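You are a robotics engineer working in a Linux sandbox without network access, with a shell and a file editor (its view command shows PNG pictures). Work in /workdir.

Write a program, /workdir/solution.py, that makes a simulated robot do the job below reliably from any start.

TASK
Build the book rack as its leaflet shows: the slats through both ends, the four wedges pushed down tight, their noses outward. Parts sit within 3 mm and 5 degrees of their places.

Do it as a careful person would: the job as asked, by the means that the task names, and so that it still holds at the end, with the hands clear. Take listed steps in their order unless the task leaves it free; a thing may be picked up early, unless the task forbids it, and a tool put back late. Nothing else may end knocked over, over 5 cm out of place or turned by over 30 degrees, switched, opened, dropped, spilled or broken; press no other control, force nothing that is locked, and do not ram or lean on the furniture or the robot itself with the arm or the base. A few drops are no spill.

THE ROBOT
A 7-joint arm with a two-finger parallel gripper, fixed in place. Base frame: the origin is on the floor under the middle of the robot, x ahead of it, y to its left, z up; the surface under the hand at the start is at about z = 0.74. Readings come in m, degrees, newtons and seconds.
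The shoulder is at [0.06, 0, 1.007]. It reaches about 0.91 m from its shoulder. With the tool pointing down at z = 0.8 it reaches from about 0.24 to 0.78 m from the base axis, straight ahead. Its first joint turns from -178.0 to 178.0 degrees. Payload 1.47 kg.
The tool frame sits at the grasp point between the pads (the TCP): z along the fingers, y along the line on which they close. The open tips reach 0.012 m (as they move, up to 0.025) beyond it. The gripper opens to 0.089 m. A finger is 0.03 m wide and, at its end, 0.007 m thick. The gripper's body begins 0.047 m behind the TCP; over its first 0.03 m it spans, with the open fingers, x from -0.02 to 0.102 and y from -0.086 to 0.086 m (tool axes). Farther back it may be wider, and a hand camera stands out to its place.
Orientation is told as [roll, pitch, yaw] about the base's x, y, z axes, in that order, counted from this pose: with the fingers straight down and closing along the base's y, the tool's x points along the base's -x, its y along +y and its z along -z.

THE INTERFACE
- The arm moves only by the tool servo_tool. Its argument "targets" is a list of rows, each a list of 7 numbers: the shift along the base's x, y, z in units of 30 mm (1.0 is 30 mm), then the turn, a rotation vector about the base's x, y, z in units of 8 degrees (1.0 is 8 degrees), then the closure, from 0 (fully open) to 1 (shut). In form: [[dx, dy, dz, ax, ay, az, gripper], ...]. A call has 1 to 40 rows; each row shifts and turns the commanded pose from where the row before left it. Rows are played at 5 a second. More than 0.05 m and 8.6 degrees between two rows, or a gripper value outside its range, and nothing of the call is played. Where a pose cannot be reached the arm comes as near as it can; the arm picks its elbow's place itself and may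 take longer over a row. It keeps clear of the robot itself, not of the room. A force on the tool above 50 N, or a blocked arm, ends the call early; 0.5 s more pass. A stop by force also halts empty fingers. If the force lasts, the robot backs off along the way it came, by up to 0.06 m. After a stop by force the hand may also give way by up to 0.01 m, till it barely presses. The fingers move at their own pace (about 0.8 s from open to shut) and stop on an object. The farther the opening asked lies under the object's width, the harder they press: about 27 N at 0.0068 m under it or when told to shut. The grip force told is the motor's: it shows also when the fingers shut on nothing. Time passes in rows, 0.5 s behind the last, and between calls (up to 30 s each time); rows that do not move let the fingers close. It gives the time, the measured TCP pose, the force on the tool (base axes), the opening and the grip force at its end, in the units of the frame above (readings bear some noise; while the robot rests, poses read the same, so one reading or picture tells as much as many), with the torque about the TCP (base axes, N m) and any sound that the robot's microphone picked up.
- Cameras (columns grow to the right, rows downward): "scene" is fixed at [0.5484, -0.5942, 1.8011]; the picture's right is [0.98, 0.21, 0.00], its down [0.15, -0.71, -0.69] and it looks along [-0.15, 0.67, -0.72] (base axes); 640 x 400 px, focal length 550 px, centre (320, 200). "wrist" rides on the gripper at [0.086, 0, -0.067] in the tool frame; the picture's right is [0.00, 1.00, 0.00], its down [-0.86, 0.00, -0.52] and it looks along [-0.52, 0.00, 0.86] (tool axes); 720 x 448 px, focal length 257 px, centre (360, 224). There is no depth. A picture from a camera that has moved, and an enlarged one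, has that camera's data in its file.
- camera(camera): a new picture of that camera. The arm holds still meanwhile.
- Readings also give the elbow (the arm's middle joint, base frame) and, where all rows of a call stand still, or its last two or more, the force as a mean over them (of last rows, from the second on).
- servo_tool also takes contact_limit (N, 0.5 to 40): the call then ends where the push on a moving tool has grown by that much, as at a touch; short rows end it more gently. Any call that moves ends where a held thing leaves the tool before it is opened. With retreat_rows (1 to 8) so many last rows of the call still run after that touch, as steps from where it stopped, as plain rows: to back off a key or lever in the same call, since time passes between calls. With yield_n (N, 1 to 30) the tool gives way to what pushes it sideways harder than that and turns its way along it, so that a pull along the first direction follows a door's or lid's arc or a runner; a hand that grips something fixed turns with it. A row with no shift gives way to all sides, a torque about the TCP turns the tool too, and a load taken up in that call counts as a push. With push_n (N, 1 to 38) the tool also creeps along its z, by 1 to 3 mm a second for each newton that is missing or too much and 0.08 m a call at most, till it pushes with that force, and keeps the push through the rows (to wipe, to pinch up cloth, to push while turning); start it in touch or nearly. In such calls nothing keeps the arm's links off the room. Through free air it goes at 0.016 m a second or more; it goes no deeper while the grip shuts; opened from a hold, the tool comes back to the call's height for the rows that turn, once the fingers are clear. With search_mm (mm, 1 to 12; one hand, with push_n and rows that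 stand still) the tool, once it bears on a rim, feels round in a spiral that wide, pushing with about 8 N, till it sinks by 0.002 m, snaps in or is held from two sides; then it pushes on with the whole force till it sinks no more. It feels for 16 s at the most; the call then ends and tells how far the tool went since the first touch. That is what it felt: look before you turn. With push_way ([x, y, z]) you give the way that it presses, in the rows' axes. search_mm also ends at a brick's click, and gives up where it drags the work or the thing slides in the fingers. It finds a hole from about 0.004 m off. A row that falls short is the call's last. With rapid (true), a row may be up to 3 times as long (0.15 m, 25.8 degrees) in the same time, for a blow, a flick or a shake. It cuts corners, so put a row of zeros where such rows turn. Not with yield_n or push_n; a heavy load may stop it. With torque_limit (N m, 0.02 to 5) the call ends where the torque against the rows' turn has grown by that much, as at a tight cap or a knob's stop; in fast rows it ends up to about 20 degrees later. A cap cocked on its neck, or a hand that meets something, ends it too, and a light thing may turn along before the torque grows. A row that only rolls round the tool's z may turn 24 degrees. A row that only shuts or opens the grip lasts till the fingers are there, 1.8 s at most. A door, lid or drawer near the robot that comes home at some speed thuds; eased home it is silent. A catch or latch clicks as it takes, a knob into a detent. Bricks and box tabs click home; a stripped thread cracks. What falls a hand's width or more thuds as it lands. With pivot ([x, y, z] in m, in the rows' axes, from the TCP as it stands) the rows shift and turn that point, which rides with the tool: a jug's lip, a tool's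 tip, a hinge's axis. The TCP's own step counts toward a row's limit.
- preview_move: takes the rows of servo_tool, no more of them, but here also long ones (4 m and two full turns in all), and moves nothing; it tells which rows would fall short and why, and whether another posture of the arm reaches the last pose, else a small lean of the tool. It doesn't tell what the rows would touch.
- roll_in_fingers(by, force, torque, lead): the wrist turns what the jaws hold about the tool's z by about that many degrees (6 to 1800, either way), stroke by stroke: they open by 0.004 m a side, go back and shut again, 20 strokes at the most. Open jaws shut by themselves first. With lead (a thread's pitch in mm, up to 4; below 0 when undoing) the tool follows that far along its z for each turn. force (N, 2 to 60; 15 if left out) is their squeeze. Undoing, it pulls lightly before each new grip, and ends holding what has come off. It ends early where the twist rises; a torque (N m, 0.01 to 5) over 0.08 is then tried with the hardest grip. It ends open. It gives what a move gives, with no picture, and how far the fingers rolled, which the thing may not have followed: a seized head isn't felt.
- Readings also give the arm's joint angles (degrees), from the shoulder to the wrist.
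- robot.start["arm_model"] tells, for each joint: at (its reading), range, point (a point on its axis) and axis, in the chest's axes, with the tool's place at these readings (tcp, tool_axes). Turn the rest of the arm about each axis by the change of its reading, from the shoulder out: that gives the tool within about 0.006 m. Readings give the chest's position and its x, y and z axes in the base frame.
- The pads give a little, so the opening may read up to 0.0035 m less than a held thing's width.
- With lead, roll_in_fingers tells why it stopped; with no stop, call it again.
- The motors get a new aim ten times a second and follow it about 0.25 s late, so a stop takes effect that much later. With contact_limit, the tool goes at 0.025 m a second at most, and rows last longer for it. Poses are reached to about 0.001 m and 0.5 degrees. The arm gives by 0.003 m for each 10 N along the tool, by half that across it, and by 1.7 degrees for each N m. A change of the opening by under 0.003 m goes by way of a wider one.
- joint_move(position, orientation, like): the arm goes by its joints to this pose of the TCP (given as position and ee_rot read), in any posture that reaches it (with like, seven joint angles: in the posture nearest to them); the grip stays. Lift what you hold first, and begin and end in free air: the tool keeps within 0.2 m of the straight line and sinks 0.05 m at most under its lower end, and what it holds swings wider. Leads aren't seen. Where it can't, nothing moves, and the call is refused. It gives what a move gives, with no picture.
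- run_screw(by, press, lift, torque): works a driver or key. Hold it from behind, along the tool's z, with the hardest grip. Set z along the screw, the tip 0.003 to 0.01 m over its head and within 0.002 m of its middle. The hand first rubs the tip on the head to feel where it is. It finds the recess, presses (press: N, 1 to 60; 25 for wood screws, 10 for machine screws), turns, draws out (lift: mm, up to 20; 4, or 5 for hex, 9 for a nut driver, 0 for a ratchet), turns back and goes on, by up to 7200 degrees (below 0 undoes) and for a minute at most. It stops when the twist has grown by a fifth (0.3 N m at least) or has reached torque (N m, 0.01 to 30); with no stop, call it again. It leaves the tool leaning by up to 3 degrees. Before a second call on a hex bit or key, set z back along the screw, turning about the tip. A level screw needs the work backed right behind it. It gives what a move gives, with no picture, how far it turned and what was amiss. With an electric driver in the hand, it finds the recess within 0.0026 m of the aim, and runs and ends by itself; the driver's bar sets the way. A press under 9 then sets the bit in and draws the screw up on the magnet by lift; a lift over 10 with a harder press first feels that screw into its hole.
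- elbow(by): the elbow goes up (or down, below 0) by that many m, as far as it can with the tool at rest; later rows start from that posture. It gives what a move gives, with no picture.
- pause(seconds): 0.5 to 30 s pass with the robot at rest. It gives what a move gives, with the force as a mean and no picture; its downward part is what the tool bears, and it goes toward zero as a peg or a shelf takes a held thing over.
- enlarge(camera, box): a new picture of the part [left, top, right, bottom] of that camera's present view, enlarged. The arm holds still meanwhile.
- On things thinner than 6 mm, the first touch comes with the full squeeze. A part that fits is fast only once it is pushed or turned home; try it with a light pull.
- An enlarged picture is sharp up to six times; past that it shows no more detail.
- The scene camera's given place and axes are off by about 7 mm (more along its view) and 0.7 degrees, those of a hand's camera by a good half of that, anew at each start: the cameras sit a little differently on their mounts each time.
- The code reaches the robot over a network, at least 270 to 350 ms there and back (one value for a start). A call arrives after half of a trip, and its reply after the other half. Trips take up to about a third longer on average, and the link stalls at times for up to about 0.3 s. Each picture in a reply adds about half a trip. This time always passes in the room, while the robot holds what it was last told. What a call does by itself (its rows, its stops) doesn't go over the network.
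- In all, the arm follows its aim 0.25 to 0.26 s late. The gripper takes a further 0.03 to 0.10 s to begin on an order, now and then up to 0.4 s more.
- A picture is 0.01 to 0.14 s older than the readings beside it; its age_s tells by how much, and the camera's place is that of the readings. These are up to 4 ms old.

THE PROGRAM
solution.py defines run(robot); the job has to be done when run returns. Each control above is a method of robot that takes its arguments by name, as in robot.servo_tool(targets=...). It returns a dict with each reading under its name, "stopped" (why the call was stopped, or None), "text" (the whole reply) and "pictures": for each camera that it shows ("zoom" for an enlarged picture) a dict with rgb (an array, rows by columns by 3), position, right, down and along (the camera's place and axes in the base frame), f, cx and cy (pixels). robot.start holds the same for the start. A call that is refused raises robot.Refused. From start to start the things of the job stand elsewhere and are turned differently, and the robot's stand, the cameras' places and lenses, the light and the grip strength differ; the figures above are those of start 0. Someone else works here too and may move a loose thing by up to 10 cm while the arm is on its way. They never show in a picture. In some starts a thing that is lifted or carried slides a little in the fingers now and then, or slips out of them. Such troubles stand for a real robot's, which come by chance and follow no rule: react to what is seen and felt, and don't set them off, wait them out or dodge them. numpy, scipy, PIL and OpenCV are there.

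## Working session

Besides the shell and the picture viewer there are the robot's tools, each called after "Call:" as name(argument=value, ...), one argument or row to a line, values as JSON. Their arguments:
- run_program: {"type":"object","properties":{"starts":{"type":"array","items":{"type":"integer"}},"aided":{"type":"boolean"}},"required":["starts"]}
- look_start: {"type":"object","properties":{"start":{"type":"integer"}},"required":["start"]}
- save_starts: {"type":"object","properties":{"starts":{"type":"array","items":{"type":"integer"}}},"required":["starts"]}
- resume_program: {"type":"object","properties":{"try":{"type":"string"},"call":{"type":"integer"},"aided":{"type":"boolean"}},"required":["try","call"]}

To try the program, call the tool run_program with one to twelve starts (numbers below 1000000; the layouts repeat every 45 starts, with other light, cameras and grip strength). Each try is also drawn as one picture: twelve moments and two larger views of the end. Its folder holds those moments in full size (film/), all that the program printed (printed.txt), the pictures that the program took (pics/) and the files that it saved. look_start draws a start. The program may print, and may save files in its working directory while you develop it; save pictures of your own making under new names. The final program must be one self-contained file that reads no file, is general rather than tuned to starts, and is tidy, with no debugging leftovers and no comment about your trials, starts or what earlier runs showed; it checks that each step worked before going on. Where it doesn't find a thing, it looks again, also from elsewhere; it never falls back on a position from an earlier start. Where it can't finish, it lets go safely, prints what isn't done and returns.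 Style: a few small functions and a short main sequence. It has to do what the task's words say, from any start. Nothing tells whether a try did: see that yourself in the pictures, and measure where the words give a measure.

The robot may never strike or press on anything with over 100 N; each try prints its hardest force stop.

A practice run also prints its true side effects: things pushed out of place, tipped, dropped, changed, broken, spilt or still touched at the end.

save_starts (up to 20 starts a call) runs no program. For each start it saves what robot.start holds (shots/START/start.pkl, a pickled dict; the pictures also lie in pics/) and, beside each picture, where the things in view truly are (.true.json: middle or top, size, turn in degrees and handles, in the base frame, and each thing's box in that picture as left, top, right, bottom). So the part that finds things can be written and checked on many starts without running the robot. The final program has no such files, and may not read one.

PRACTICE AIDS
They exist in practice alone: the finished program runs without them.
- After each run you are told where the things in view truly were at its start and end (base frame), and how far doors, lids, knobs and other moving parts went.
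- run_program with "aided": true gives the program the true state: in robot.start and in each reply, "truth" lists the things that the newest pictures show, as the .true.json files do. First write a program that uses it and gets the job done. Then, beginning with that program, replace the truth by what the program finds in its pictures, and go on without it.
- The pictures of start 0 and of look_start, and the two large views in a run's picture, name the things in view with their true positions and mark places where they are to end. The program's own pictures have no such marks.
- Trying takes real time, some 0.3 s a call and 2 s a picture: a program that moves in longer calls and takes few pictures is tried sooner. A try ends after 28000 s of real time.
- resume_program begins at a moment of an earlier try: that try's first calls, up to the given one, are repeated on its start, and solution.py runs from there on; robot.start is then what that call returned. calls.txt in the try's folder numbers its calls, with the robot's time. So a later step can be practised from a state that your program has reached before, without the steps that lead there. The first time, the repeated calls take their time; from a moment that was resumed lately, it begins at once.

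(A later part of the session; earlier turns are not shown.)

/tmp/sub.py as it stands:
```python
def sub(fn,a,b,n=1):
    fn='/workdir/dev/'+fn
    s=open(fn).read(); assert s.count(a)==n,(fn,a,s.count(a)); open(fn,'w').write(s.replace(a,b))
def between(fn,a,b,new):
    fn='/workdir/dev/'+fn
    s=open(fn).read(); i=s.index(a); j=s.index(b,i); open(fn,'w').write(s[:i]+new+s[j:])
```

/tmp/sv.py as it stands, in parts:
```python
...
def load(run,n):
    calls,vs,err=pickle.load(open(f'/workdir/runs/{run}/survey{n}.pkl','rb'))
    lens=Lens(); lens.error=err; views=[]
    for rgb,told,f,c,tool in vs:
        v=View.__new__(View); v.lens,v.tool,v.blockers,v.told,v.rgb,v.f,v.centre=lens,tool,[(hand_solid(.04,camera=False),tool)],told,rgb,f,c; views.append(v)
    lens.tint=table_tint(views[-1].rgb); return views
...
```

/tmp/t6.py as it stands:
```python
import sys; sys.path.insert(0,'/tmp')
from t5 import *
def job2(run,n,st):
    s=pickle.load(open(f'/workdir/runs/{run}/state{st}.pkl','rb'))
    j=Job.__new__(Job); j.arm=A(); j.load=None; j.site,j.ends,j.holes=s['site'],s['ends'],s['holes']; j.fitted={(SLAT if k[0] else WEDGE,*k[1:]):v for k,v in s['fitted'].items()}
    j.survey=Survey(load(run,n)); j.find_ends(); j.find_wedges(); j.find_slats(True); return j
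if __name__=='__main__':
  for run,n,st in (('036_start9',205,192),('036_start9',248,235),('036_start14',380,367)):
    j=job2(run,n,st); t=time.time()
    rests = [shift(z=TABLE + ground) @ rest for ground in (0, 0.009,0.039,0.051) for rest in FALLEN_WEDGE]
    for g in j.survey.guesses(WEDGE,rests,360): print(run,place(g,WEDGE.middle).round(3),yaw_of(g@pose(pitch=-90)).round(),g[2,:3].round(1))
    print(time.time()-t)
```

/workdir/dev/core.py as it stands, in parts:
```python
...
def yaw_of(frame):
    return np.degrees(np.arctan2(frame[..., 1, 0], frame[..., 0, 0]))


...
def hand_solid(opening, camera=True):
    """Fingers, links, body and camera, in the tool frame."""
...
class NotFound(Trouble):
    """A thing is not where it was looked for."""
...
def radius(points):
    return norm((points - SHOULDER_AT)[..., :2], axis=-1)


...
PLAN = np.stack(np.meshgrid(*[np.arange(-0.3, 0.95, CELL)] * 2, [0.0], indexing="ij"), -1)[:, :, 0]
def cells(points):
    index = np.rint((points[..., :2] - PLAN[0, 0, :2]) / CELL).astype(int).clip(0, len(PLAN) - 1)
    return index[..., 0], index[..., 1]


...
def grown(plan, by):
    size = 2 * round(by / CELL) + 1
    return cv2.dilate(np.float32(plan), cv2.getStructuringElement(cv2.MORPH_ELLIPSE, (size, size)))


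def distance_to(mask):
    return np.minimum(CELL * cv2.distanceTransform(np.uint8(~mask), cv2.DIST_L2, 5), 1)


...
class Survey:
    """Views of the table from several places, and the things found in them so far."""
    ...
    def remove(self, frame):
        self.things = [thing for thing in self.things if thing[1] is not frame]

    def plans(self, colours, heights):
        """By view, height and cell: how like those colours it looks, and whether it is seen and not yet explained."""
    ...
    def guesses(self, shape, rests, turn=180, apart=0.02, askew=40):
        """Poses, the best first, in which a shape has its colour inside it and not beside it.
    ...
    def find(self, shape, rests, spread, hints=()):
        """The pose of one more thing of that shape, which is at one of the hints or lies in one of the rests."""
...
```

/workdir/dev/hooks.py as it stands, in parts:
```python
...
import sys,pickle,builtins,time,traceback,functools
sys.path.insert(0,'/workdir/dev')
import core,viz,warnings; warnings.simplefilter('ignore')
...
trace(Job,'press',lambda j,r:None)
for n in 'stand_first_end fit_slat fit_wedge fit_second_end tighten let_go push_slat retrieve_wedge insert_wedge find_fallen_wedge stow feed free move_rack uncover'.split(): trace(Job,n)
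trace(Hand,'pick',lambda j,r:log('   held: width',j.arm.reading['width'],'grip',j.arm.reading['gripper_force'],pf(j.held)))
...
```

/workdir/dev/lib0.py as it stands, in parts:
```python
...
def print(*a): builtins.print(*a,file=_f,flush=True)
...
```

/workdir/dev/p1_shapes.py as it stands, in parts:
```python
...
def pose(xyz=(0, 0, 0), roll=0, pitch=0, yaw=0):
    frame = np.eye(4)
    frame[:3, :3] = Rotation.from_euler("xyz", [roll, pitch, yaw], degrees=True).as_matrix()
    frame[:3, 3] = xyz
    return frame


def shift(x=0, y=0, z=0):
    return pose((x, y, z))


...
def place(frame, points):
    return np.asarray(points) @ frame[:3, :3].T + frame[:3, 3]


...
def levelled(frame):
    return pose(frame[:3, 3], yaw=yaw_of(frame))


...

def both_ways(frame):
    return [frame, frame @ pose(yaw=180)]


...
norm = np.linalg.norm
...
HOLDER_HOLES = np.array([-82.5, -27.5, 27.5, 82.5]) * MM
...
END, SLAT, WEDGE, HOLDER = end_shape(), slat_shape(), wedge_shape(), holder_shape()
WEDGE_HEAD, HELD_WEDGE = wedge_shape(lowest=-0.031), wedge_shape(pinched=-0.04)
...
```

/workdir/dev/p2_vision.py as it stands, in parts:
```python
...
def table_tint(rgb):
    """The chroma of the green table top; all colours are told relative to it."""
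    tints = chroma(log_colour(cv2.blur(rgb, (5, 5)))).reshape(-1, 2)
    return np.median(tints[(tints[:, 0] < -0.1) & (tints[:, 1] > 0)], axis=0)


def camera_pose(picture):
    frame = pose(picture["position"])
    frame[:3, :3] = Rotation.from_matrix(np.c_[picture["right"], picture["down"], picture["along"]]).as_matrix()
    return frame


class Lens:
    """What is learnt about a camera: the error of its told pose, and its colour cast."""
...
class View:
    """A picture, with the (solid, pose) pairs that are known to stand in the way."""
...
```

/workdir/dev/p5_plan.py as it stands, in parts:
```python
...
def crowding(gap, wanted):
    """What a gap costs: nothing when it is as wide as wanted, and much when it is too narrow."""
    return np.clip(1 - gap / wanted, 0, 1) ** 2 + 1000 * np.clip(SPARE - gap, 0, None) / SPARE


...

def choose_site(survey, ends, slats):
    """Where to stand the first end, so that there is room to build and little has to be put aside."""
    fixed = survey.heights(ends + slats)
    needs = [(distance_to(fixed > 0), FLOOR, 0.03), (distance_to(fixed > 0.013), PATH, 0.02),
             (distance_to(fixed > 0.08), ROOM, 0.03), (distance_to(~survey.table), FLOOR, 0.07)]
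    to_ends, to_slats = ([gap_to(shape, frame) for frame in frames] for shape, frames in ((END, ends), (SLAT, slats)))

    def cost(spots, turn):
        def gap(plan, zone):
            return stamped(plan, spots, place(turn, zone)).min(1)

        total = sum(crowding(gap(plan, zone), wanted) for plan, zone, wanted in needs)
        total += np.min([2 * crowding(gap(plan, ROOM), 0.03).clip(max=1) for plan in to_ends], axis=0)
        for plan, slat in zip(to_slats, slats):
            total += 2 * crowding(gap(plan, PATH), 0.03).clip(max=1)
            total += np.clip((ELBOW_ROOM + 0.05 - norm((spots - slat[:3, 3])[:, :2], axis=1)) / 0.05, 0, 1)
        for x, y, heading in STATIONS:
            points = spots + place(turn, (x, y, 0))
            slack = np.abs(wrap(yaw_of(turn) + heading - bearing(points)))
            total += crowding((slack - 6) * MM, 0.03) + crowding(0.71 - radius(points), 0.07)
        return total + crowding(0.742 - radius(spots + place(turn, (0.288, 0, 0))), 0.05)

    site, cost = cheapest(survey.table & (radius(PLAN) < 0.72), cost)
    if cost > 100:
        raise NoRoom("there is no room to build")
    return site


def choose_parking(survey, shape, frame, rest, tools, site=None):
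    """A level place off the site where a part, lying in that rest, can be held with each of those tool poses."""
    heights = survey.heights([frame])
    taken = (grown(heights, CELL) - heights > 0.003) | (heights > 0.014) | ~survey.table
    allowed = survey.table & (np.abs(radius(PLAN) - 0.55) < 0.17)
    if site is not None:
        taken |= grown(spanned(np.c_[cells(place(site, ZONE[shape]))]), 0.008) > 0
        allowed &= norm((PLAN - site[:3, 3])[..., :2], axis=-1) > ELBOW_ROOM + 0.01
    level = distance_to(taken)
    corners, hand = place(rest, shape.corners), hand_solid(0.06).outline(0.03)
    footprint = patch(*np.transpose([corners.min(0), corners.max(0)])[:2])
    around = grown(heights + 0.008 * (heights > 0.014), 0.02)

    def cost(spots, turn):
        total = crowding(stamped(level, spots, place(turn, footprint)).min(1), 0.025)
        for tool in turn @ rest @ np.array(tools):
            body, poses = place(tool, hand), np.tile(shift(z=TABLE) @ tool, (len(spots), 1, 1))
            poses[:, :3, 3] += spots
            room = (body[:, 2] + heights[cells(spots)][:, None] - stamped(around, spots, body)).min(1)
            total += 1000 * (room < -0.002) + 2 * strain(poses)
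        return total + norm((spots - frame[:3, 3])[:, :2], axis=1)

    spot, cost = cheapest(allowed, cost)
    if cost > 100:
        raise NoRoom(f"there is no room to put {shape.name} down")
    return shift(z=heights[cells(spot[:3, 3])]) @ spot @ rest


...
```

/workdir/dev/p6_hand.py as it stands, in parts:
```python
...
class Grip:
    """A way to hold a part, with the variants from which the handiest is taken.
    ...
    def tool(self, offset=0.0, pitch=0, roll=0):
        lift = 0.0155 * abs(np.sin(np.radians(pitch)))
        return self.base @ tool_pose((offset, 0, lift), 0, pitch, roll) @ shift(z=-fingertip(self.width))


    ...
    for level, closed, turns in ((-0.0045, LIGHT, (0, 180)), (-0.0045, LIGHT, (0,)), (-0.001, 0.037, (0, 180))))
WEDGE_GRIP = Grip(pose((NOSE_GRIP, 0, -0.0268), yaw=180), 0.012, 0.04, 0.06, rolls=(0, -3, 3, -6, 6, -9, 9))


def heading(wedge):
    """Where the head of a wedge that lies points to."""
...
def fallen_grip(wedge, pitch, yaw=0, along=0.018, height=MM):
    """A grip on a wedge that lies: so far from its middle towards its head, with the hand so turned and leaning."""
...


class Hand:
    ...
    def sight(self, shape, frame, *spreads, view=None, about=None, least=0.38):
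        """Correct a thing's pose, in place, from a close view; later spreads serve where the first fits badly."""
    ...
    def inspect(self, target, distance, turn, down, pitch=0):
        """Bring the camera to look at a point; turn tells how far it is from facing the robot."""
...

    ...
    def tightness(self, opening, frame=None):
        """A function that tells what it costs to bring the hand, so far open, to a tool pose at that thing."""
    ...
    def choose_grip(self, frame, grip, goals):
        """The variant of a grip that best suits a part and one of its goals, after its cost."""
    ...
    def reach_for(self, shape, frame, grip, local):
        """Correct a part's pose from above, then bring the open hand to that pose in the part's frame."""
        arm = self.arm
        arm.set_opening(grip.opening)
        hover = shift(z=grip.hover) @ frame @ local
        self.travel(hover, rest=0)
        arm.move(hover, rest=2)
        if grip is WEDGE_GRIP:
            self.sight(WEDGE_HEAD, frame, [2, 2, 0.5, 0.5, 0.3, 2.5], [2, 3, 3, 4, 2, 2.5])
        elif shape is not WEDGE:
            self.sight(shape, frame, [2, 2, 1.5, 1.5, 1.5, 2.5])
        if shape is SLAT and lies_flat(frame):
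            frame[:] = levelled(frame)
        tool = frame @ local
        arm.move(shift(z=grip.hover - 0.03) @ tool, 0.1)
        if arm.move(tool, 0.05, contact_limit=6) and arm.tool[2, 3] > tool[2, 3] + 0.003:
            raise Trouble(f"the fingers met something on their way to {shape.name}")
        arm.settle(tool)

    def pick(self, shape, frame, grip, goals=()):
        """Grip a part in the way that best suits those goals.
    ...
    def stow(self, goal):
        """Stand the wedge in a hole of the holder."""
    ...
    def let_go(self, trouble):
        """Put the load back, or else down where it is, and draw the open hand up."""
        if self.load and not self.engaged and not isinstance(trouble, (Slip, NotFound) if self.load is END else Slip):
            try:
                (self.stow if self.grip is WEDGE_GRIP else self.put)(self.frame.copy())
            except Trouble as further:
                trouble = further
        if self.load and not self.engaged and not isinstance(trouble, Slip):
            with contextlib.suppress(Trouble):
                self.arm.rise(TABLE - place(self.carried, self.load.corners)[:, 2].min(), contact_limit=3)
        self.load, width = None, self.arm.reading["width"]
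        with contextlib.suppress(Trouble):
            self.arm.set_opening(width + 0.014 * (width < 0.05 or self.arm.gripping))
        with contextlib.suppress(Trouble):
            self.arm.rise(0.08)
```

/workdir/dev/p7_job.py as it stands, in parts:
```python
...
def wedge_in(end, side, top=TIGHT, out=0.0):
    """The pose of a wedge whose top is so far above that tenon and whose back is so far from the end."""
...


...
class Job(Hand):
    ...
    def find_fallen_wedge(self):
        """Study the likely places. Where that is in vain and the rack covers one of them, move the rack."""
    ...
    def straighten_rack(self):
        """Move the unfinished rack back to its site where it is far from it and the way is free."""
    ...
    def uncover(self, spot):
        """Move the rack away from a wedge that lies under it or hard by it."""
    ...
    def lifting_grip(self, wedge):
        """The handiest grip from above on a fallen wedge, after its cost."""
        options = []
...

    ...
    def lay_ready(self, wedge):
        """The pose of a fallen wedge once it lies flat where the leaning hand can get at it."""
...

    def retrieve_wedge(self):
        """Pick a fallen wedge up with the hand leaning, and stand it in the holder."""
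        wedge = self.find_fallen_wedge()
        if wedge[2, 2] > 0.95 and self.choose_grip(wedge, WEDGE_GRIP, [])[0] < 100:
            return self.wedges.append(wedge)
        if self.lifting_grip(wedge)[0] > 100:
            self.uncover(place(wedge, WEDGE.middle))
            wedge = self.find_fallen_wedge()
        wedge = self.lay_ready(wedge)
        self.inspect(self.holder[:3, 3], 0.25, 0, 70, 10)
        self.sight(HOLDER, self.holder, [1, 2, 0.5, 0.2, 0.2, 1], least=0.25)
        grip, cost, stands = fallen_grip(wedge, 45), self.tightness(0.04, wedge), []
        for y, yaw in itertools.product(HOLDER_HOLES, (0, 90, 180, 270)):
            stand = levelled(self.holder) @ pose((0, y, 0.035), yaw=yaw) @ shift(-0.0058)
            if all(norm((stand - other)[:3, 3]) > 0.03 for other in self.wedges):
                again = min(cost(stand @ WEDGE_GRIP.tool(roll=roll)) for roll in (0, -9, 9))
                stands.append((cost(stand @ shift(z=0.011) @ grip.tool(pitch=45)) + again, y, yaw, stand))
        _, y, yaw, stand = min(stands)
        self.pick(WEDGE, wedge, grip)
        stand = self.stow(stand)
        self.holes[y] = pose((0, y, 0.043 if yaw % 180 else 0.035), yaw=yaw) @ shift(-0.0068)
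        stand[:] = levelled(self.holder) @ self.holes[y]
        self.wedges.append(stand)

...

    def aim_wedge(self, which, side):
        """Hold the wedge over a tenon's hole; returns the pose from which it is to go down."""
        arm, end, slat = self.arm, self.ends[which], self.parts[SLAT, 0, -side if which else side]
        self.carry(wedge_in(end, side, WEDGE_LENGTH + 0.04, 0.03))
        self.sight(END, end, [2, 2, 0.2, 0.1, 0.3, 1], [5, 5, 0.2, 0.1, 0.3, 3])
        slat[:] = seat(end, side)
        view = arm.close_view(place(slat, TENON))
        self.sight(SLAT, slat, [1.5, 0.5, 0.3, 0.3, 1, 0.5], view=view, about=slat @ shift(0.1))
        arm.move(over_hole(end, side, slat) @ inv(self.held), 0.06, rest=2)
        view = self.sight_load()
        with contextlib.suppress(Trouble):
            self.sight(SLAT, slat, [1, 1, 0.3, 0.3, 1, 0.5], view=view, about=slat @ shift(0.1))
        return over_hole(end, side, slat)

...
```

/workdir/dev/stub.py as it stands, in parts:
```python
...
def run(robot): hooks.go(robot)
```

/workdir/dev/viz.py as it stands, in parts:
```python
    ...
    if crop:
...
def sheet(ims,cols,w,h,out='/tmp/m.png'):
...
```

View /tmp/m.png

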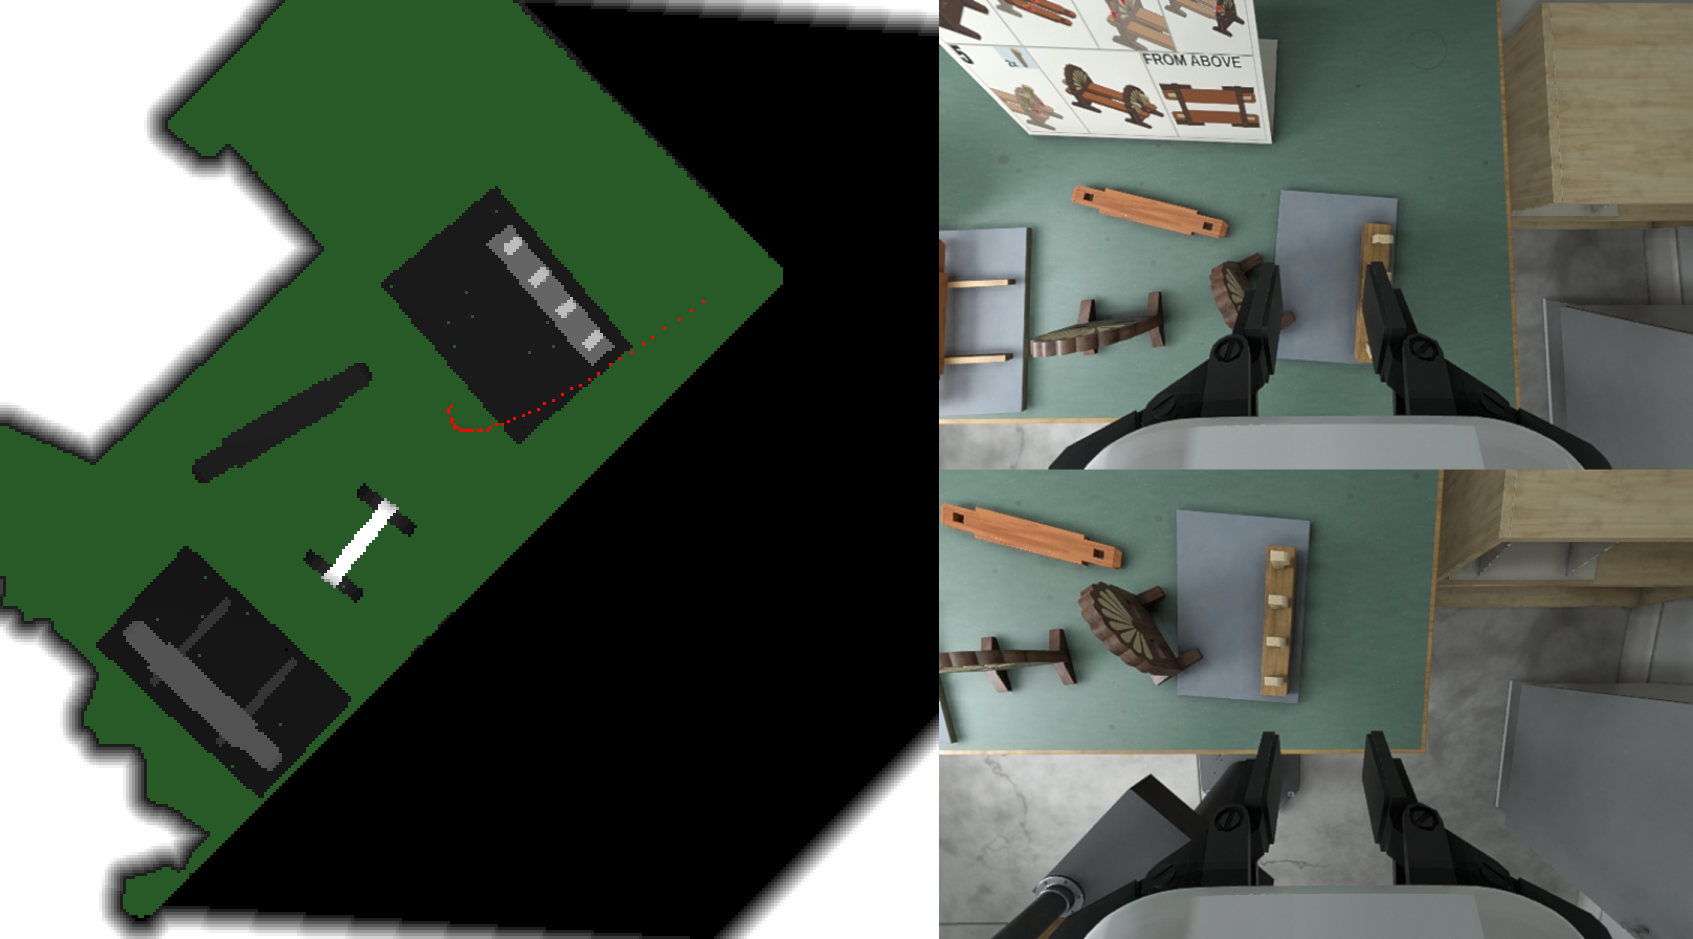

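```bash
cd /workdir/dev; cat > /tmp/e61.py <<'EOF'
import sys; sys.path.insert(0,'/workdir/dev')
from sub import *
# site and parking
sub('p5_plan.py','''def choose_site(survey, ends, slats):''','''def behind(heights, frame):
    """The part of the plan to which the straight way from that pose leads over something high."""
    high = grown(heights, 0.02) > 0.013
    return np.any([high[cells(PLAN + share * (frame[:3, 3] - PLAN))] for share in np.linspace(0, 1, 40)], axis=0)


def choose_site(survey, ends, slats):''')
sub('p5_plan.py','''for shape, frames in ((END, ends), (SLAT, slats)))
''','''for shape, frames in ((END, ends), (SLAT, slats)))
    barred = np.any([behind(fixed, end) for end in ends], axis=0)
''')
sub('p5_plan.py','''        return total + crowding(0.742 - radius(spots + place(turn, (0.288, 0, 0))), 0.05)
''','''        last = spots + place(turn, (0.288, 0, 0))
        return total + crowding(0.742 - radius(last), 0.05) + 10 * (barred[cells(spots)] | barred[cells(last)])
''')
sub('p5_plan.py','''    around = grown(heights + 0.008 * (heights > 0.014), 0.02)
''','''    around, barred = grown(heights + 0.008 * (heights > 0.014), 0.02), behind(heights, frame) & (shape is END)
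''')
sub('p5_plan.py','''        return total + norm((spots - frame[:3, 3])[:, :2], axis=1)
''','''        return total + norm((spots - frame[:3, 3])[:, :2], axis=1) + 3 * barred[cells(spots)]
''')
# far wedge
sub('p1_shapes.py','''def both_ways(frame):''','''def is_upright(frame):
    return frame[2, 2] > 0.95


def both_ways(frame):''')
sub('p6_hand.py','''rolls=(0, -3, 3, -6, 6, -9, 9))
''','''rolls=(0, -3, 3, -6, 6, -9, 9))
LEANING_GRIPS = [Grip(pose((0.0123, 0, -0.0268), yaw=yaw), width, width + 0.02, 0.06, pitches=[pitch])
                 for yaw, width in zip((0, 90, 180, 270), (0.012, 0.0247) * 2) for pitch in (20, 30)]
''')
sub('p6_hand.py','''        if grip is WEDGE_GRIP:
            self.sight(WEDGE_HEAD, frame, [2, 2, 0.5, 0.5, 0.3, 2.5], [2, 3, 3, 4, 2, 2.5])
        elif shape is not WEDGE:
            self.sight(shape, frame, [2, 2, 1.5, 1.5, 1.5, 2.5])
''','''        if shape is not WEDGE:
            self.sight(shape, frame, [2, 2, 1.5, 1.5, 1.5, 2.5])
        elif is_upright(frame):
            self.sight(WEDGE_HEAD, frame, [2, 2, 0.5, 0.5, 0.3, 2.5], [2, 3, 3, 4, 2, 2.5])
''')
sub('p6_hand.py','''(self.stow if self.grip is WEDGE_GRIP else self.put)''','''(self.stow if self.load is WEDGE and is_upright(self.frame) else self.put)''')
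between('p7_job.py','    def retrieve_wedge(self):','    def aim_wedge','''    def restand(self, wedge, grip):
        """Pick a wedge up and stand it in the holder where the upright hand can take it; returns its new pose."""
        self.inspect(self.holder[:3, 3], 0.25, 0, 70, 10)
        self.sight(HOLDER, self.holder, [1, 2, 0.5, 0.2, 0.2, 1], least=0.25)
        cost, stands = self.tightness(0.04, wedge), []
        for y, yaw in itertools.product(HOLDER_HOLES, (0, 90, 180, 270)):
            stand = levelled(self.holder) @ pose((0, y, 0.035), yaw=yaw) @ shift(-0.0058)
            if all(norm((stand - other)[:3, 3]) > 0.03 for other in self.wedges):
                again = min(cost(stand @ WEDGE_GRIP.tool(roll=roll)) for roll in (0, -9, 9))
                stands.append((cost(stand @ shift(z=0.011) @ grip.tool(pitch=grip.pitches[0])) + again, y, yaw, stand))
        _, y, yaw, stand = min(stands)
        self.pick(WEDGE, wedge, grip)
        stand = self.stow(stand)
        self.holes[y] = pose((0, y, 0.043 if yaw % 180 else 0.035), yaw=yaw) @ shift(-0.0068)
        stand[:] = levelled(self.holder) @ self.holes[y]
        return stand

    def retrieve_wedge(self):
        """Find the wedge that is astray; returns its pose once it stands again."""
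        wedge = self.find_fallen_wedge()
        if is_upright(wedge) and self.choose_grip(wedge, WEDGE_GRIP, [])[0] < 100:
            return wedge
        if self.lifting_grip(wedge)[0] > 100:
            self.uncover(place(wedge, WEDGE.middle))
            wedge = self.find_fallen_wedge()
        wedge = self.lay_ready(wedge)
        return self.restand(wedge, fallen_grip(wedge, 45))

    def fetch_wedge(self, which, side):
        """Take a wedge out of the holder. One that is astray, or too far off, is first stood in a near hole."""
        for _ in range(2):
            if self.wedge_astray:
                wedge = self.retrieve_wedge()
                self.wedges.append(wedge)
                self.straighten_rack()
            if not self.wedges:
                break
            goals = [wedge_in(self.ends[which], side)]
            self.wedges.sort(key=lambda wedge: self.choose_grip(wedge, WEDGE_GRIP, goals)[0] + radius(wedge[:3, 3]))
            wedge = self.wedges.pop(0)
            if self.choose_grip(wedge, WEDGE_GRIP, [])[0] > 100:
                wedge = self.restand(wedge, min(LEANING_GRIPS, key=lambda grip: self.choose_grip(wedge, grip, [])[0]))
            with contextlib.suppress(NotFound):
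                return self.pick(WEDGE, wedge, WEDGE_GRIP, goals)
            self.survey.remove(wedge)
        raise NotFound("a wedge is not where it was")

''')
sub('hooks.py',"move_rack uncover'","move_rack uncover restand'")
EOF
python3 /tmp/e61.py; python3 build.py; cat /tmp/sv.py; ls ../runs/059_start27/pics | head -50
```

```text
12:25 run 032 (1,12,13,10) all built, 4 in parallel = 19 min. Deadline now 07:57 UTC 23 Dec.
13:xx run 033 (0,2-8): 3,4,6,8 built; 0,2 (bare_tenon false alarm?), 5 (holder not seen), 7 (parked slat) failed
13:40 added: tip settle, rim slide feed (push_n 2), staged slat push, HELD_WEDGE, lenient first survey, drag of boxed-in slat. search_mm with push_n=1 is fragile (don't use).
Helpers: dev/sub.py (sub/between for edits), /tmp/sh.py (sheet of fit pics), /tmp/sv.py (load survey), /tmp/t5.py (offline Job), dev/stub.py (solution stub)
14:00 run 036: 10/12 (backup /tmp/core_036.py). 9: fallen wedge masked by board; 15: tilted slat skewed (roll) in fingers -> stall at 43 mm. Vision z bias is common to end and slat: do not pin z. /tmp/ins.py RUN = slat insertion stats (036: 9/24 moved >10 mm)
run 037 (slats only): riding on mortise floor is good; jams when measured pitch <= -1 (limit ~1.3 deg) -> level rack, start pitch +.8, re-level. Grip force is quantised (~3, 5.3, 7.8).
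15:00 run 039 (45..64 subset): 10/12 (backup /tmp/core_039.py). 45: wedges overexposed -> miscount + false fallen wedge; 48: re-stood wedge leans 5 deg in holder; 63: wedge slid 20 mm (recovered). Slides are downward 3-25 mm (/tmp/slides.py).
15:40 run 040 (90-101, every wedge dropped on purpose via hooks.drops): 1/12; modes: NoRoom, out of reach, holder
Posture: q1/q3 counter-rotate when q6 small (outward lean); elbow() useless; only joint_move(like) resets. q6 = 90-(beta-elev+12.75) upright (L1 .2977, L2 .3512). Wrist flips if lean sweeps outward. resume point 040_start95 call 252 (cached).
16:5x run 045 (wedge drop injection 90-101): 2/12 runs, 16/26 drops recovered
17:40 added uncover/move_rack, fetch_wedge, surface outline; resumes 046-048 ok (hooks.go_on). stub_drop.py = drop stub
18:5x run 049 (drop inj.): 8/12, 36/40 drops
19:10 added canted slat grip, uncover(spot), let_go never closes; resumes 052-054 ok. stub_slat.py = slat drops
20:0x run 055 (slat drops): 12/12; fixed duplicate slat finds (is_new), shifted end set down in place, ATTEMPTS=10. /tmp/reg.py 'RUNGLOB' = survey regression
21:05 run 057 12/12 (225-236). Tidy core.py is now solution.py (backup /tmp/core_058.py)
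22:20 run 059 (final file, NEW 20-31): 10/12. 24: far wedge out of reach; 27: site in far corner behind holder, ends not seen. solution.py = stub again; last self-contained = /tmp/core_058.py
import sys,pickle,cv2,numpy as np
sys.path.insert(0,'/workdir/dev'); import core,viz
from core import *
def load(run,n):
    calls,vs,err=pickle.load(open(f'/workdir/runs/{run}/survey{n}.pkl','rb'))
    lens=Lens(); lens.error=err; views=[]
    for rgb,told,f,c,tool in vs:
        v=View.__new__(View); v.lens,v.tool,v.blockers,v.told,v.rgb,v.f,v.centre=lens,tool,[(hand_solid(.04,camera=False),tool)],told,rgb,f,c; views.append(v)
    lens.tint=table_tint(views[-1].rgb); return views
if __name__=='__main__':
    viz.sheet([v.rgb[...,::-1] for v in load(sys.argv[1],sys.argv[2])],2,720,448)
000_scene.json
000_scene.png
000_wrist.json
000_wrist.png
006_wrist.json
006_wrist.png
008_wrist.json
008_wrist.png
011_wrist.json
011_wrist.png
014_wrist.json
014_wrist.png
016_wrist.json
016_wrist.png
019_zoom.json
019_zoom.png
021_zoom.json
021_zoom.png
024_zoom.json
024_zoom.png
027_zoom.json
027_zoom.png
029_zoom.json
029_zoom.png
036_wrist.json
036_wrist.png
038_wrist.json
038_wrist.png
041_wrist.json
041_wrist.png
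044_wrist.json
044_wrist.png
046_wrist.json
046_wrist.png
051_zoom.json
051_zoom.png
060_zoom.json
060_zoom.png
067_zoom.json
067_zoom.png
073_wrist.json
073_wrist.png
075_wrist.json
075_wrist.png
078_wrist.json
078_wrist.png
080_wrist.json
080_wrist.png
083_wrist.json
083_wrist.png
```

Call:
save_starts(
  starts=[20,21,22,23,24,25,26,27,28,29,30,31],
)

```text
shots/20: start.pkl, pics/000_scene.true.json, pics/000_wrist.true.json
shots/21: start.pkl, pics/000_scene.true.json, pics/000_wrist.true.json
shots/22: start.pkl, pics/000_scene.true.json, pics/000_wrist.true.json
shots/23: start.pkl, pics/000_scene.true.json, pics/000_wrist.true.json
shots/24: start.pkl, pics/000_scene.true.json, pics/000_wrist.true.json
shots/25: start.pkl, pics/000_scene.true.json, pics/000_wrist.true.json
shots/26: start.pkl, pics/000_scene.true.json, pics/000_wrist.true.json
shots/27: start.pkl, pics/000_scene.true.json, pics/000_wrist.true.json
shots/28: start.pkl, pics/000_scene.true.json, pics/000_wrist.true.json
shots/29: start.pkl, pics/000_scene.true.json, pics/000_wrist.true.json
shots/30: start.pkl, pics/000_scene.true.json, pics/000_wrist.true.json
shots/31: start.pkl, pics/000_scene.true.json, pics/000_wrist.true.json
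```

```bash
cd /workdir/dev; cat ../runs/059_start27/printed.txt; cat ../runs/059_start27/pics/552_wrist.json; ls ../runs/059_start27/pics | grep wrist.png | tr '\n' ' '; cat > /tmp/t21.py <<'EOF'
import sys; sys.path.insert(0,'/tmp')
from t8 import *
import json
from PIL import Image
def pic(run,name):
    d=json.load(open(f'/workdir/runs/{run}/pics/{name}.json')); d['rgb']=np.array(Image.open(f'/workdir/runs/{run}/pics/{name}.png').convert('RGB')); return d
def views_of(run,ns,err):
    s0=pickle.load(open(f'/workdir/shots/{int(run.split("start")[1])%45}/start.pkl','rb'))
    tool0=pose(s0['position'],*s0['ee_rot'])@DOWN; mount=inv(tool0)@camera_pose(s0['pictures']['wrist'])
    lens=Lens(); lens.error=err; out=[]
    for n in ns:
        p=pic(run,'%03d_wrist'%n); tool=camera_pose(p)@inv(mount); out.append(View(p,lens,tool,[(hand_solid(.04,camera=False),tool)]))
    lens.tint=table_tint(out[-1].rgb); return out
if __name__=='__main__':
    err=pickle.load(open('/workdir/runs/060_start27/state23.pkl','rb'))['error']
    vs=views_of('059_start27',[552,554,556,558,560],err)
    viz.sheet([v.rgb[...,::-1] for v in vs+load('060_start27',63)[3:4]],2,720,448)
EOF
rm -f /tmp/m.png; python3 /tmp/t21.py
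```

```text
the first wedge: it slipped out of the fingers
the third wedge: it slipped out of the fingers
the third wedge: an end is not to be seen
the third wedge: an end is not to be seen
the third wedge: an end is not to be seen
the third wedge: an end is not to be seen
the third wedge: an end is not to be seen
the third wedge: an end is not to be seen
the third wedge: an end is not to be seen
the third wedge: an end is not to be seen
the third wedge: an end is not to be seen
Not done: the third wedge, the fourth wedge, tightening the wedges
{"position": [0.1607, 0.58, 1.1861], "right": [0.7088, -0.7054, 0.001], "down": [-0.6966, -0.6997, 0.1585], "along": [-0.1111, -0.113, -0.9874], "f": 257.4, "cx": 360.0, "cy": 224.0, "age_s": 0.033}000_wrist.png 006_wrist.png 008_wrist.png 011_wrist.png 014_wrist.png 016_wrist.png 036_wrist.png 038_wrist.png 041_wrist.png 044_wrist.png 046_wrist.png 073_wrist.png 075_wrist.png 078_wrist.png 080_wrist.png 083_wrist.png 128_wrist.png 131_wrist.png 133_wrist.png 135_wrist.png 137_wrist.png 183_wrist.png 185_wrist.png 188_wrist.png 190_wrist.png 192_wrist.png 215_wrist.png 218_wrist.png 220_wrist.png 222_wrist.png 224_wrist.png 323_wrist.png 325_wrist.png 327_wrist.png 329_wrist.png 331_wrist.png 368_wrist.png 370_wrist.png 372_wrist.png 375_wrist.png 377_wrist.png 388_wrist.png 397_wrist.png 405_wrist.png 410_wrist.png 413_wrist.png 415_wrist.png 417_wrist.png 419_wrist.png 442_wrist.png 444_wrist.png 446_wrist.png 448_wrist.png 450_wrist.png 458_wrist.png 460_wrist.png 462_wrist.png 464_wrist.png 466_wrist.png 473_wrist.png 475_wrist.png 478_wrist.png 480_wrist.png 482_wrist.png 489_wrist.png 491_wrist.png 493_wrist.png 495_wrist.png 497_wrist.png 505_wrist.png 507_wrist.png 509_wrist.png 511_wrist.png 513_wrist.png 520_wrist.png 522_wrist.png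 524_wrist.png 527_wrist.png 529_wrist.png 536_wrist.png 538_wrist.png 540_wrist.png 542_wrist.png 544_wrist.png 552_wrist.png 554_wrist.png 556_wrist.png 558_wrist.png 560_wrist.png 567_wrist.png 569_wrist.png 571_wrist.png 573_wrist.png 576_wrist.png 
```

View /tmp/m.png

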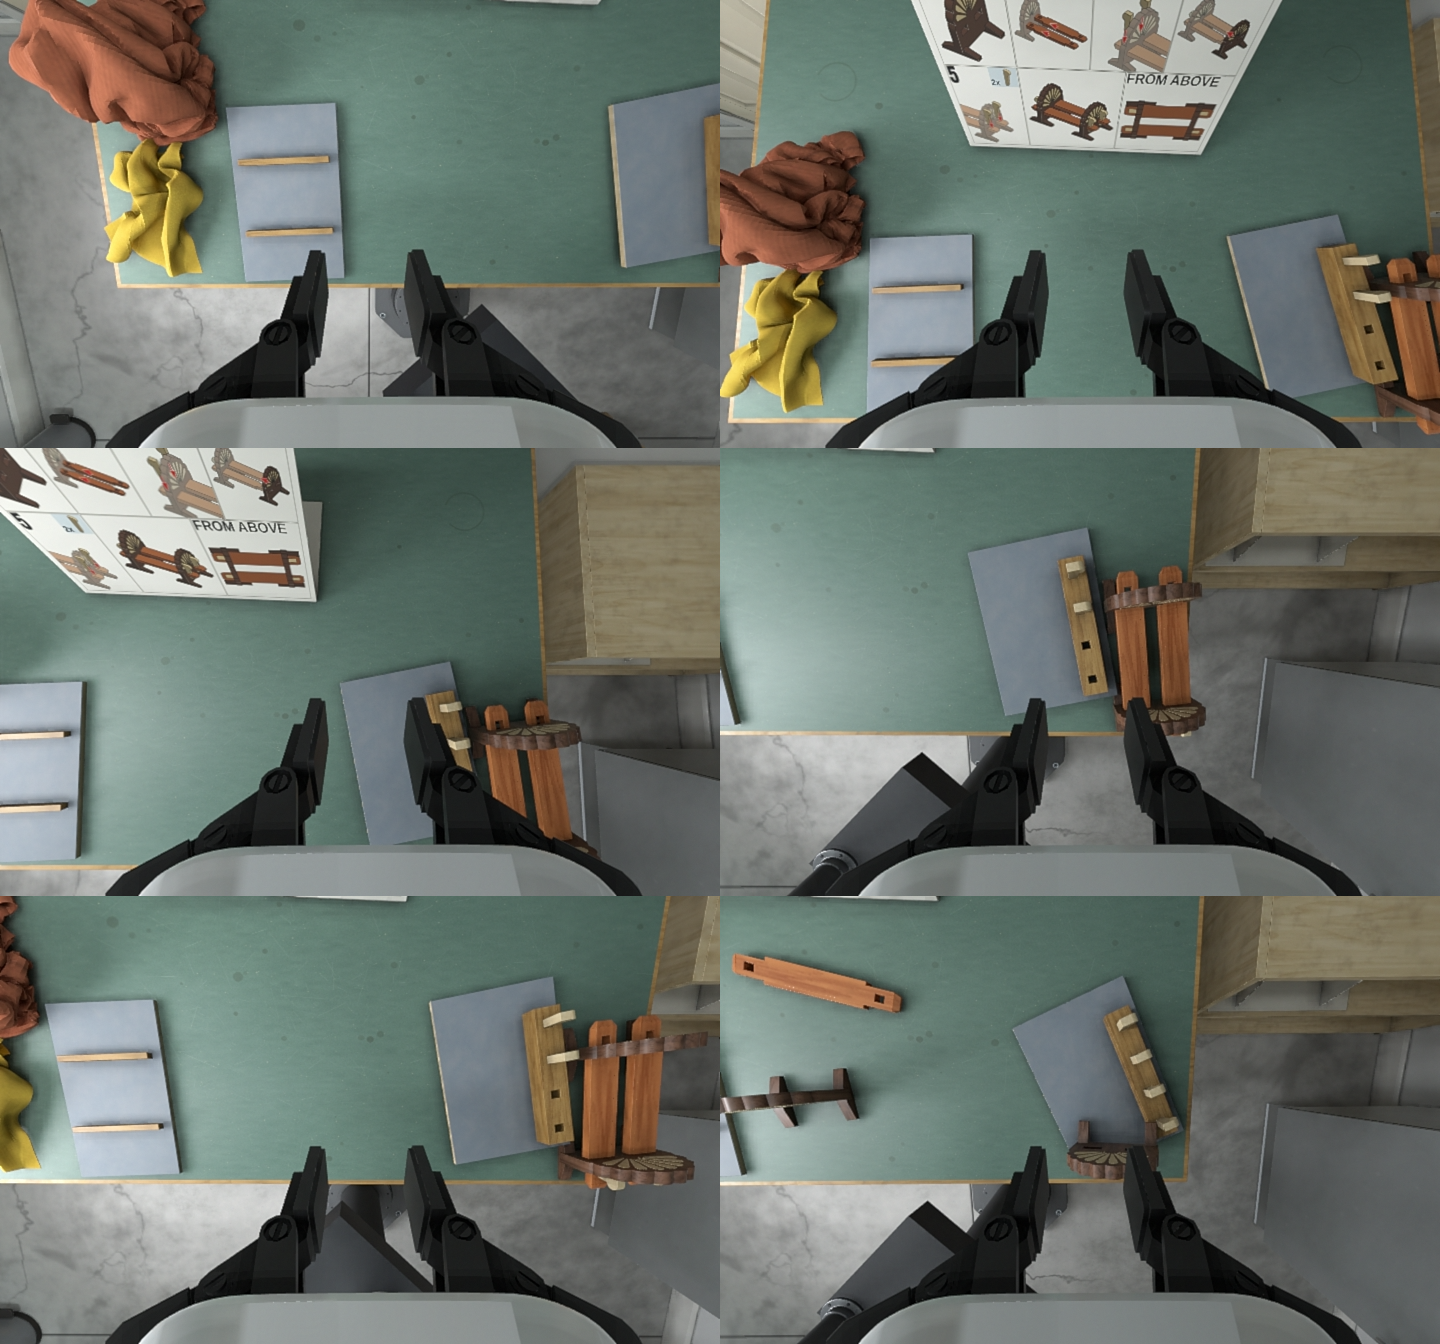

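```bash
cd /workdir/dev; cat > /tmp/t22.py <<'EOF'
import sys; sys.path.insert(0,'/tmp')
from t21 import *
err=pickle.load(open('/workdir/runs/060_start27/state23.pkl','rb'))['error']
first=Survey(views_of('059_start27',[36,38,41,44,46],err))
for name,vs in (('552',views_of('059_start27',[552,554,556,558,560],err)),('442',views_of('059_start27',[442,444,446,448,450],err)),('410',views_of('059_start27',[410,413,415,417,419],err)),('63',load('060_start27',63)),('78',load('060_start27',78))):
  for union in (0,1):
    s=Survey(vs); P=np.array([(.692,.115),(.58,-.024),(.548,.012)])
    if union: s.table|=first.table
    out=[]
    for k in range(2):
        try: e=s.find(END,[shift(z=.004)],[4,4,4,3,3,4]); out.append((e[:3,3]*1e3).round().tolist()+[round(yaw_of(e))])
        except Trouble as t: out.append(str(t))
    print(name,union,s.table[cells(P)],distance_to(s.table)[cells(P)].round(3),out)
EOF
python3 /tmp/t22.py
```

```text
552 0 [ True False  True] [0.    0.038 0.   ] [[692.0, 114.0, 742.0, 52], 'an end is not to be seen']
552 1 [ True  True  True] [0. 0. 0.] [[692.0, 114.0, 742.0, 52], 'an end is not to be seen']
442 0 [ True False  True] [0.    0.038 0.   ] [[692.0, 114.0, 742.0, 52], 'an end is not to be seen']
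442 1 [ True  True  True] [0. 0. 0.] [[692.0, 114.0, 742.0, 52], 'an end is not to be seen']
410 0 [ True False False] [0.    0.072 0.03 ] [[666.0, 127.0, 742.0, 45], 'an end is not to be seen']
410 1 [ True  True  True] [0. 0. 0.] [[666.0, 127.0, 742.0, 45], [539.0, 2.0, 742.0, 44]]
63 0 [ True False False] [0.    0.055 0.023] [[226.0, 470.0, 741.0, 51], 'an end is not to be seen']
63 1 [ True  True  True] [0. 0. 0.] [[226.0, 470.0, 741.0, 51], 'an end is not to be seen']
78 0 [ True  True  True] [0. 0. 0.] [[226.0, 470.0, 741.0, 51], 'an end is not to be seen']
78 1 [ True  True  True] [0. 0. 0.] [[226.0, 470.0, 741.0, 51], 'an end is not to be seen']
```

```bash
cd /workdir/dev; cat > /tmp/t23.py <<'EOF'
import sys; sys.path.insert(0,'/tmp')
from t21 import *
err=pickle.load(open('/workdir/runs/060_start27/state23.pkl','rb'))['error']
first=Survey(views_of('059_start27',[36,38,41,44,46],err))
for name,vs,true in (('552',views_of('059_start27',[552,554,556,558,560],err),pose((.58,-.024,.742),yaw=51)),('63',load('060_start27',63),pose((.552,.018,.747),yaw=46))):
    s=Survey(vs); s.table|=first.table
    e=s.find(END,[shift(z=.004)],[4,4,4,3,3,4])
    for g in itertools.chain([true],s.guesses(END,[shift(z=TABLE+.004)])):
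        f=Fit(END,g,s.views,[4,4,4,3,3,4],blockers=s.things); print(name,(g[:3,3]*1e3).round(),round(yaw_of(g)),round(f.score,2),(f.pose[:3,3]*1e3).round(),Rotation.from_matrix(f.pose[:3,:3]).as_euler('xyz',degrees=True).round(1),[len(l.points) for l in f.lines])
    like,seen=s.plans(WALNUT,np.arange(TABLE+.008,TABLE+.125,.008))
    pts=place(true,END.cloud[::20]); lay=((pts[:,2]-TABLE-.008)/.008).round().astype(int).clip(0,14)
    print([ (round(float(seen[v][lay,*cells(pts)].mean()),2),round(float((like*seen)[v][lay,*cells(pts)].sum()/(1e-3+seen[v][lay,*cells(pts)].sum())),2)) for v in range(5)], (seen.sum(0)[lay,*cells(pts)]>1.5).mean())
EOF
python3 /tmp/t23.py
```

```text
552 [580. -24. 742.] 51 0.45 [580. -24. 742.] [-0.2  0.  51.3] [166, 19, 338, 518]
552 [572. -44. 744.] 36 0.28 [570. -41. 741.] [-2.1  5.5 40.5] [156, 313, 229]
552 [556. -28. 744.] 36 0.24 [564. -31. 744.] [ 3.7  5.  38.4] [164, 359, 230]
552 [548. -68. 744.] 6 0.12 [546. -68. 743.] [-0.2  0.2  7.6] [8, 113, 86, 514]
552 [548. -44. 744.] 12 0.19 [549. -43. 745.] [ 4.8  3.4 21.5] [126, 227, 234]
552 [580. -36. 744.] 12 0.16 [583. -34. 745.] [ 0.7 -1.1 16.5] [126, 182, 226]
552 [548. -68. 744.] 72 0.16 [558. -64. 742.] [ 1.5  3.6 71.2] [114, 263, 516]
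[(0.0, 0.0), (0.31, 0.28), (0.0, 0.0), (0.57, 0.44), (1.0, 0.45)] 0.7859424920127795
63 [552.  18. 747.] 46 0.24 [550.  15. 746.] [-3.1 -1.9 44.6] [52, 222, 323, 510]
63 [524.  20. 744.] 36 0.24 [527.  23. 744.] [ 0.2  2.2 32.2] [74, 259, 280, 236]
63 [524. -12. 744.] 18 0.18 [529. -11. 744.] [-3.6 -1.7 15.2] [47, 175, 180, 243]
63 [508.  36. 744.] 24 0.2 [509.  32. 743.] [-0.9 -2.1 22.8] [94, 185, 324, 288]
63 [540.  36. 744.] 72 0.18 [534.  35. 747.] [ 0.5  0.9 70.5] [87, 295, 381, 520]
63 [524.  20. 744.] 12 0.18 [521.  19. 742.] [-1.8  0.6 16.3] [80, 192, 254, 245]
63 [524.  44. 744.] 174 0.17 [523.  38. 741.] [ -0.8   1.5 179.8] [78, 367, 193, 517]
[(0.03, 0.7), (0.51, 0.6), (0.0, 0.0), (0.58, 0.28), (1.0, 0.51)] 0.7348242811501597
```

```bash
cd /workdir/runs/059_start27; head -3 calls.txt | cut -c1-250; grep -n "" calls.txt | sed -n '340,375p' | cut -c1-260; ls pics | sed -n '/^41[0-9]/,/^442/p' | grep png | tr '\n' ' '; ls film
```

```text
1 1.5 s servo_tool
2 2.7 s servo_tool
3 7.4 s joint_move
340:340 721.5 s servo_tool
341:341 729.4 s servo_tool
342:342 729.7 s enlarge
343:343 730.3 s camera
344:344 731.9 s servo_tool
345:345 734.0 s servo_tool
346:346 735.3 s servo_tool
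347:347 736.4 s servo_tool
348:348 737.5 s servo_tool
349:349 739.3 s servo_tool
350:350 740.6 s servo_tool
351:351 741.0 s camera
352:352 742.3 s servo_tool
353:353 746.9 s servo_tool
354:354 748.7 s servo_tool
355:355 751.0 s servo_tool
356:356 752.2 s servo_tool
357:357 753.5 s servo_tool
358:358 761.9 s servo_tool
359:359 762.2 s camera
360:360 763.9 s servo_tool
361:361 765.5 s servo_tool
362:362 768.9 s joint_move
363:363 771.2 s servo_tool
364:364 771.5 s camera
365:365 774.5 s servo_tool
366:366 774.9 s camera
367:367 778.6 s servo_tool
368:368 779.0 s camera
369:369 782.0 s servo_tool
370:370 782.4 s camera
371:371 786.0 s servo_tool
372:372 786.4 s camera
373:373 790.6 s servo_tool
374:374 795.2 s servo_tool
375:375 795.6 s enlarge
410_wrist.png 413_wrist.png 415_wrist.png 417_wrist.png 419_wrist.png 422_zoom.png 423_zoom.png 427_zoom.png 00_0s.png
01_52s.png
02_96s.png
03_127s.png
04_184s.png
05_264s.png
06_368s.png
07_533s.png
08_734s.png
09_860s.png
10_1013s.png
11_1138s.png
```

```bash
cd /workdir/runs/059_start27; sed -n '373,392p' calls.txt; rm -f /tmp/m.png; python3 - <<'EOF'
import sys; sys.path.insert(0,'/workdir/dev')
import viz,cv2
viz.sheet([cv2.resize(cv2.imread(f'pics/{n}.png'),(720,448)) for n in ('417_wrist','422_zoom','427_zoom','448_wrist')],2,640,398)
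EOF
for n in 422 423 427; do cat pics/${n}_zoom.json; echo; done
```

```text
373 790.6 s servo_tool
374 795.2 s servo_tool
375 795.6 s enlarge
376 796.2 s enlarge
377 798.0 s servo_tool
378 802.9 s servo_tool
379 804.5 s servo_tool
380 804.8 s enlarge
381 806.5 s servo_tool
382 808.8 s servo_tool
383 811.0 s servo_tool
384 813.4 s servo_tool
385 815.1 s servo_tool
386 816.4 s servo_tool
387 819.9 s servo_tool
388 821.4 s servo_tool
389 823.6 s servo_tool
390 825.3 s servo_tool
391 827.4 s servo_tool
392 830.5 s joint_move
{"position": [0.7272, 0.2329, 0.9861], "right": [0.701, -0.7132, 0.0009], "down": [-0.6116, -0.6004, 0.5151], "along": [-0.3669, -0.3617, -0.8571], "f": 817.9, "cx": 223.4, "cy": 225.6, "age_s": 0.048}
{"position": [0.7272, 0.2328, 0.9862], "right": [0.701, -0.7132, 0.0009], "down": [-0.6117, -0.6004, 0.515], "along": [-0.3669, -0.3616, -0.8571], "f": 1544.5, "cx": 348.0, "cy": 260.0, "age_s": 0.02}
{"position": [0.6905, 0.1975, 0.9434], "right": [-0.7606, -0.6411, 0.1021], "down": [-0.5169, 0.6932, 0.5024], "along": [-0.3928, 0.3293, -0.8586], "f": 1544.5, "cx": 384.0, "cy": 110.0, "age_s": 0.037}
```

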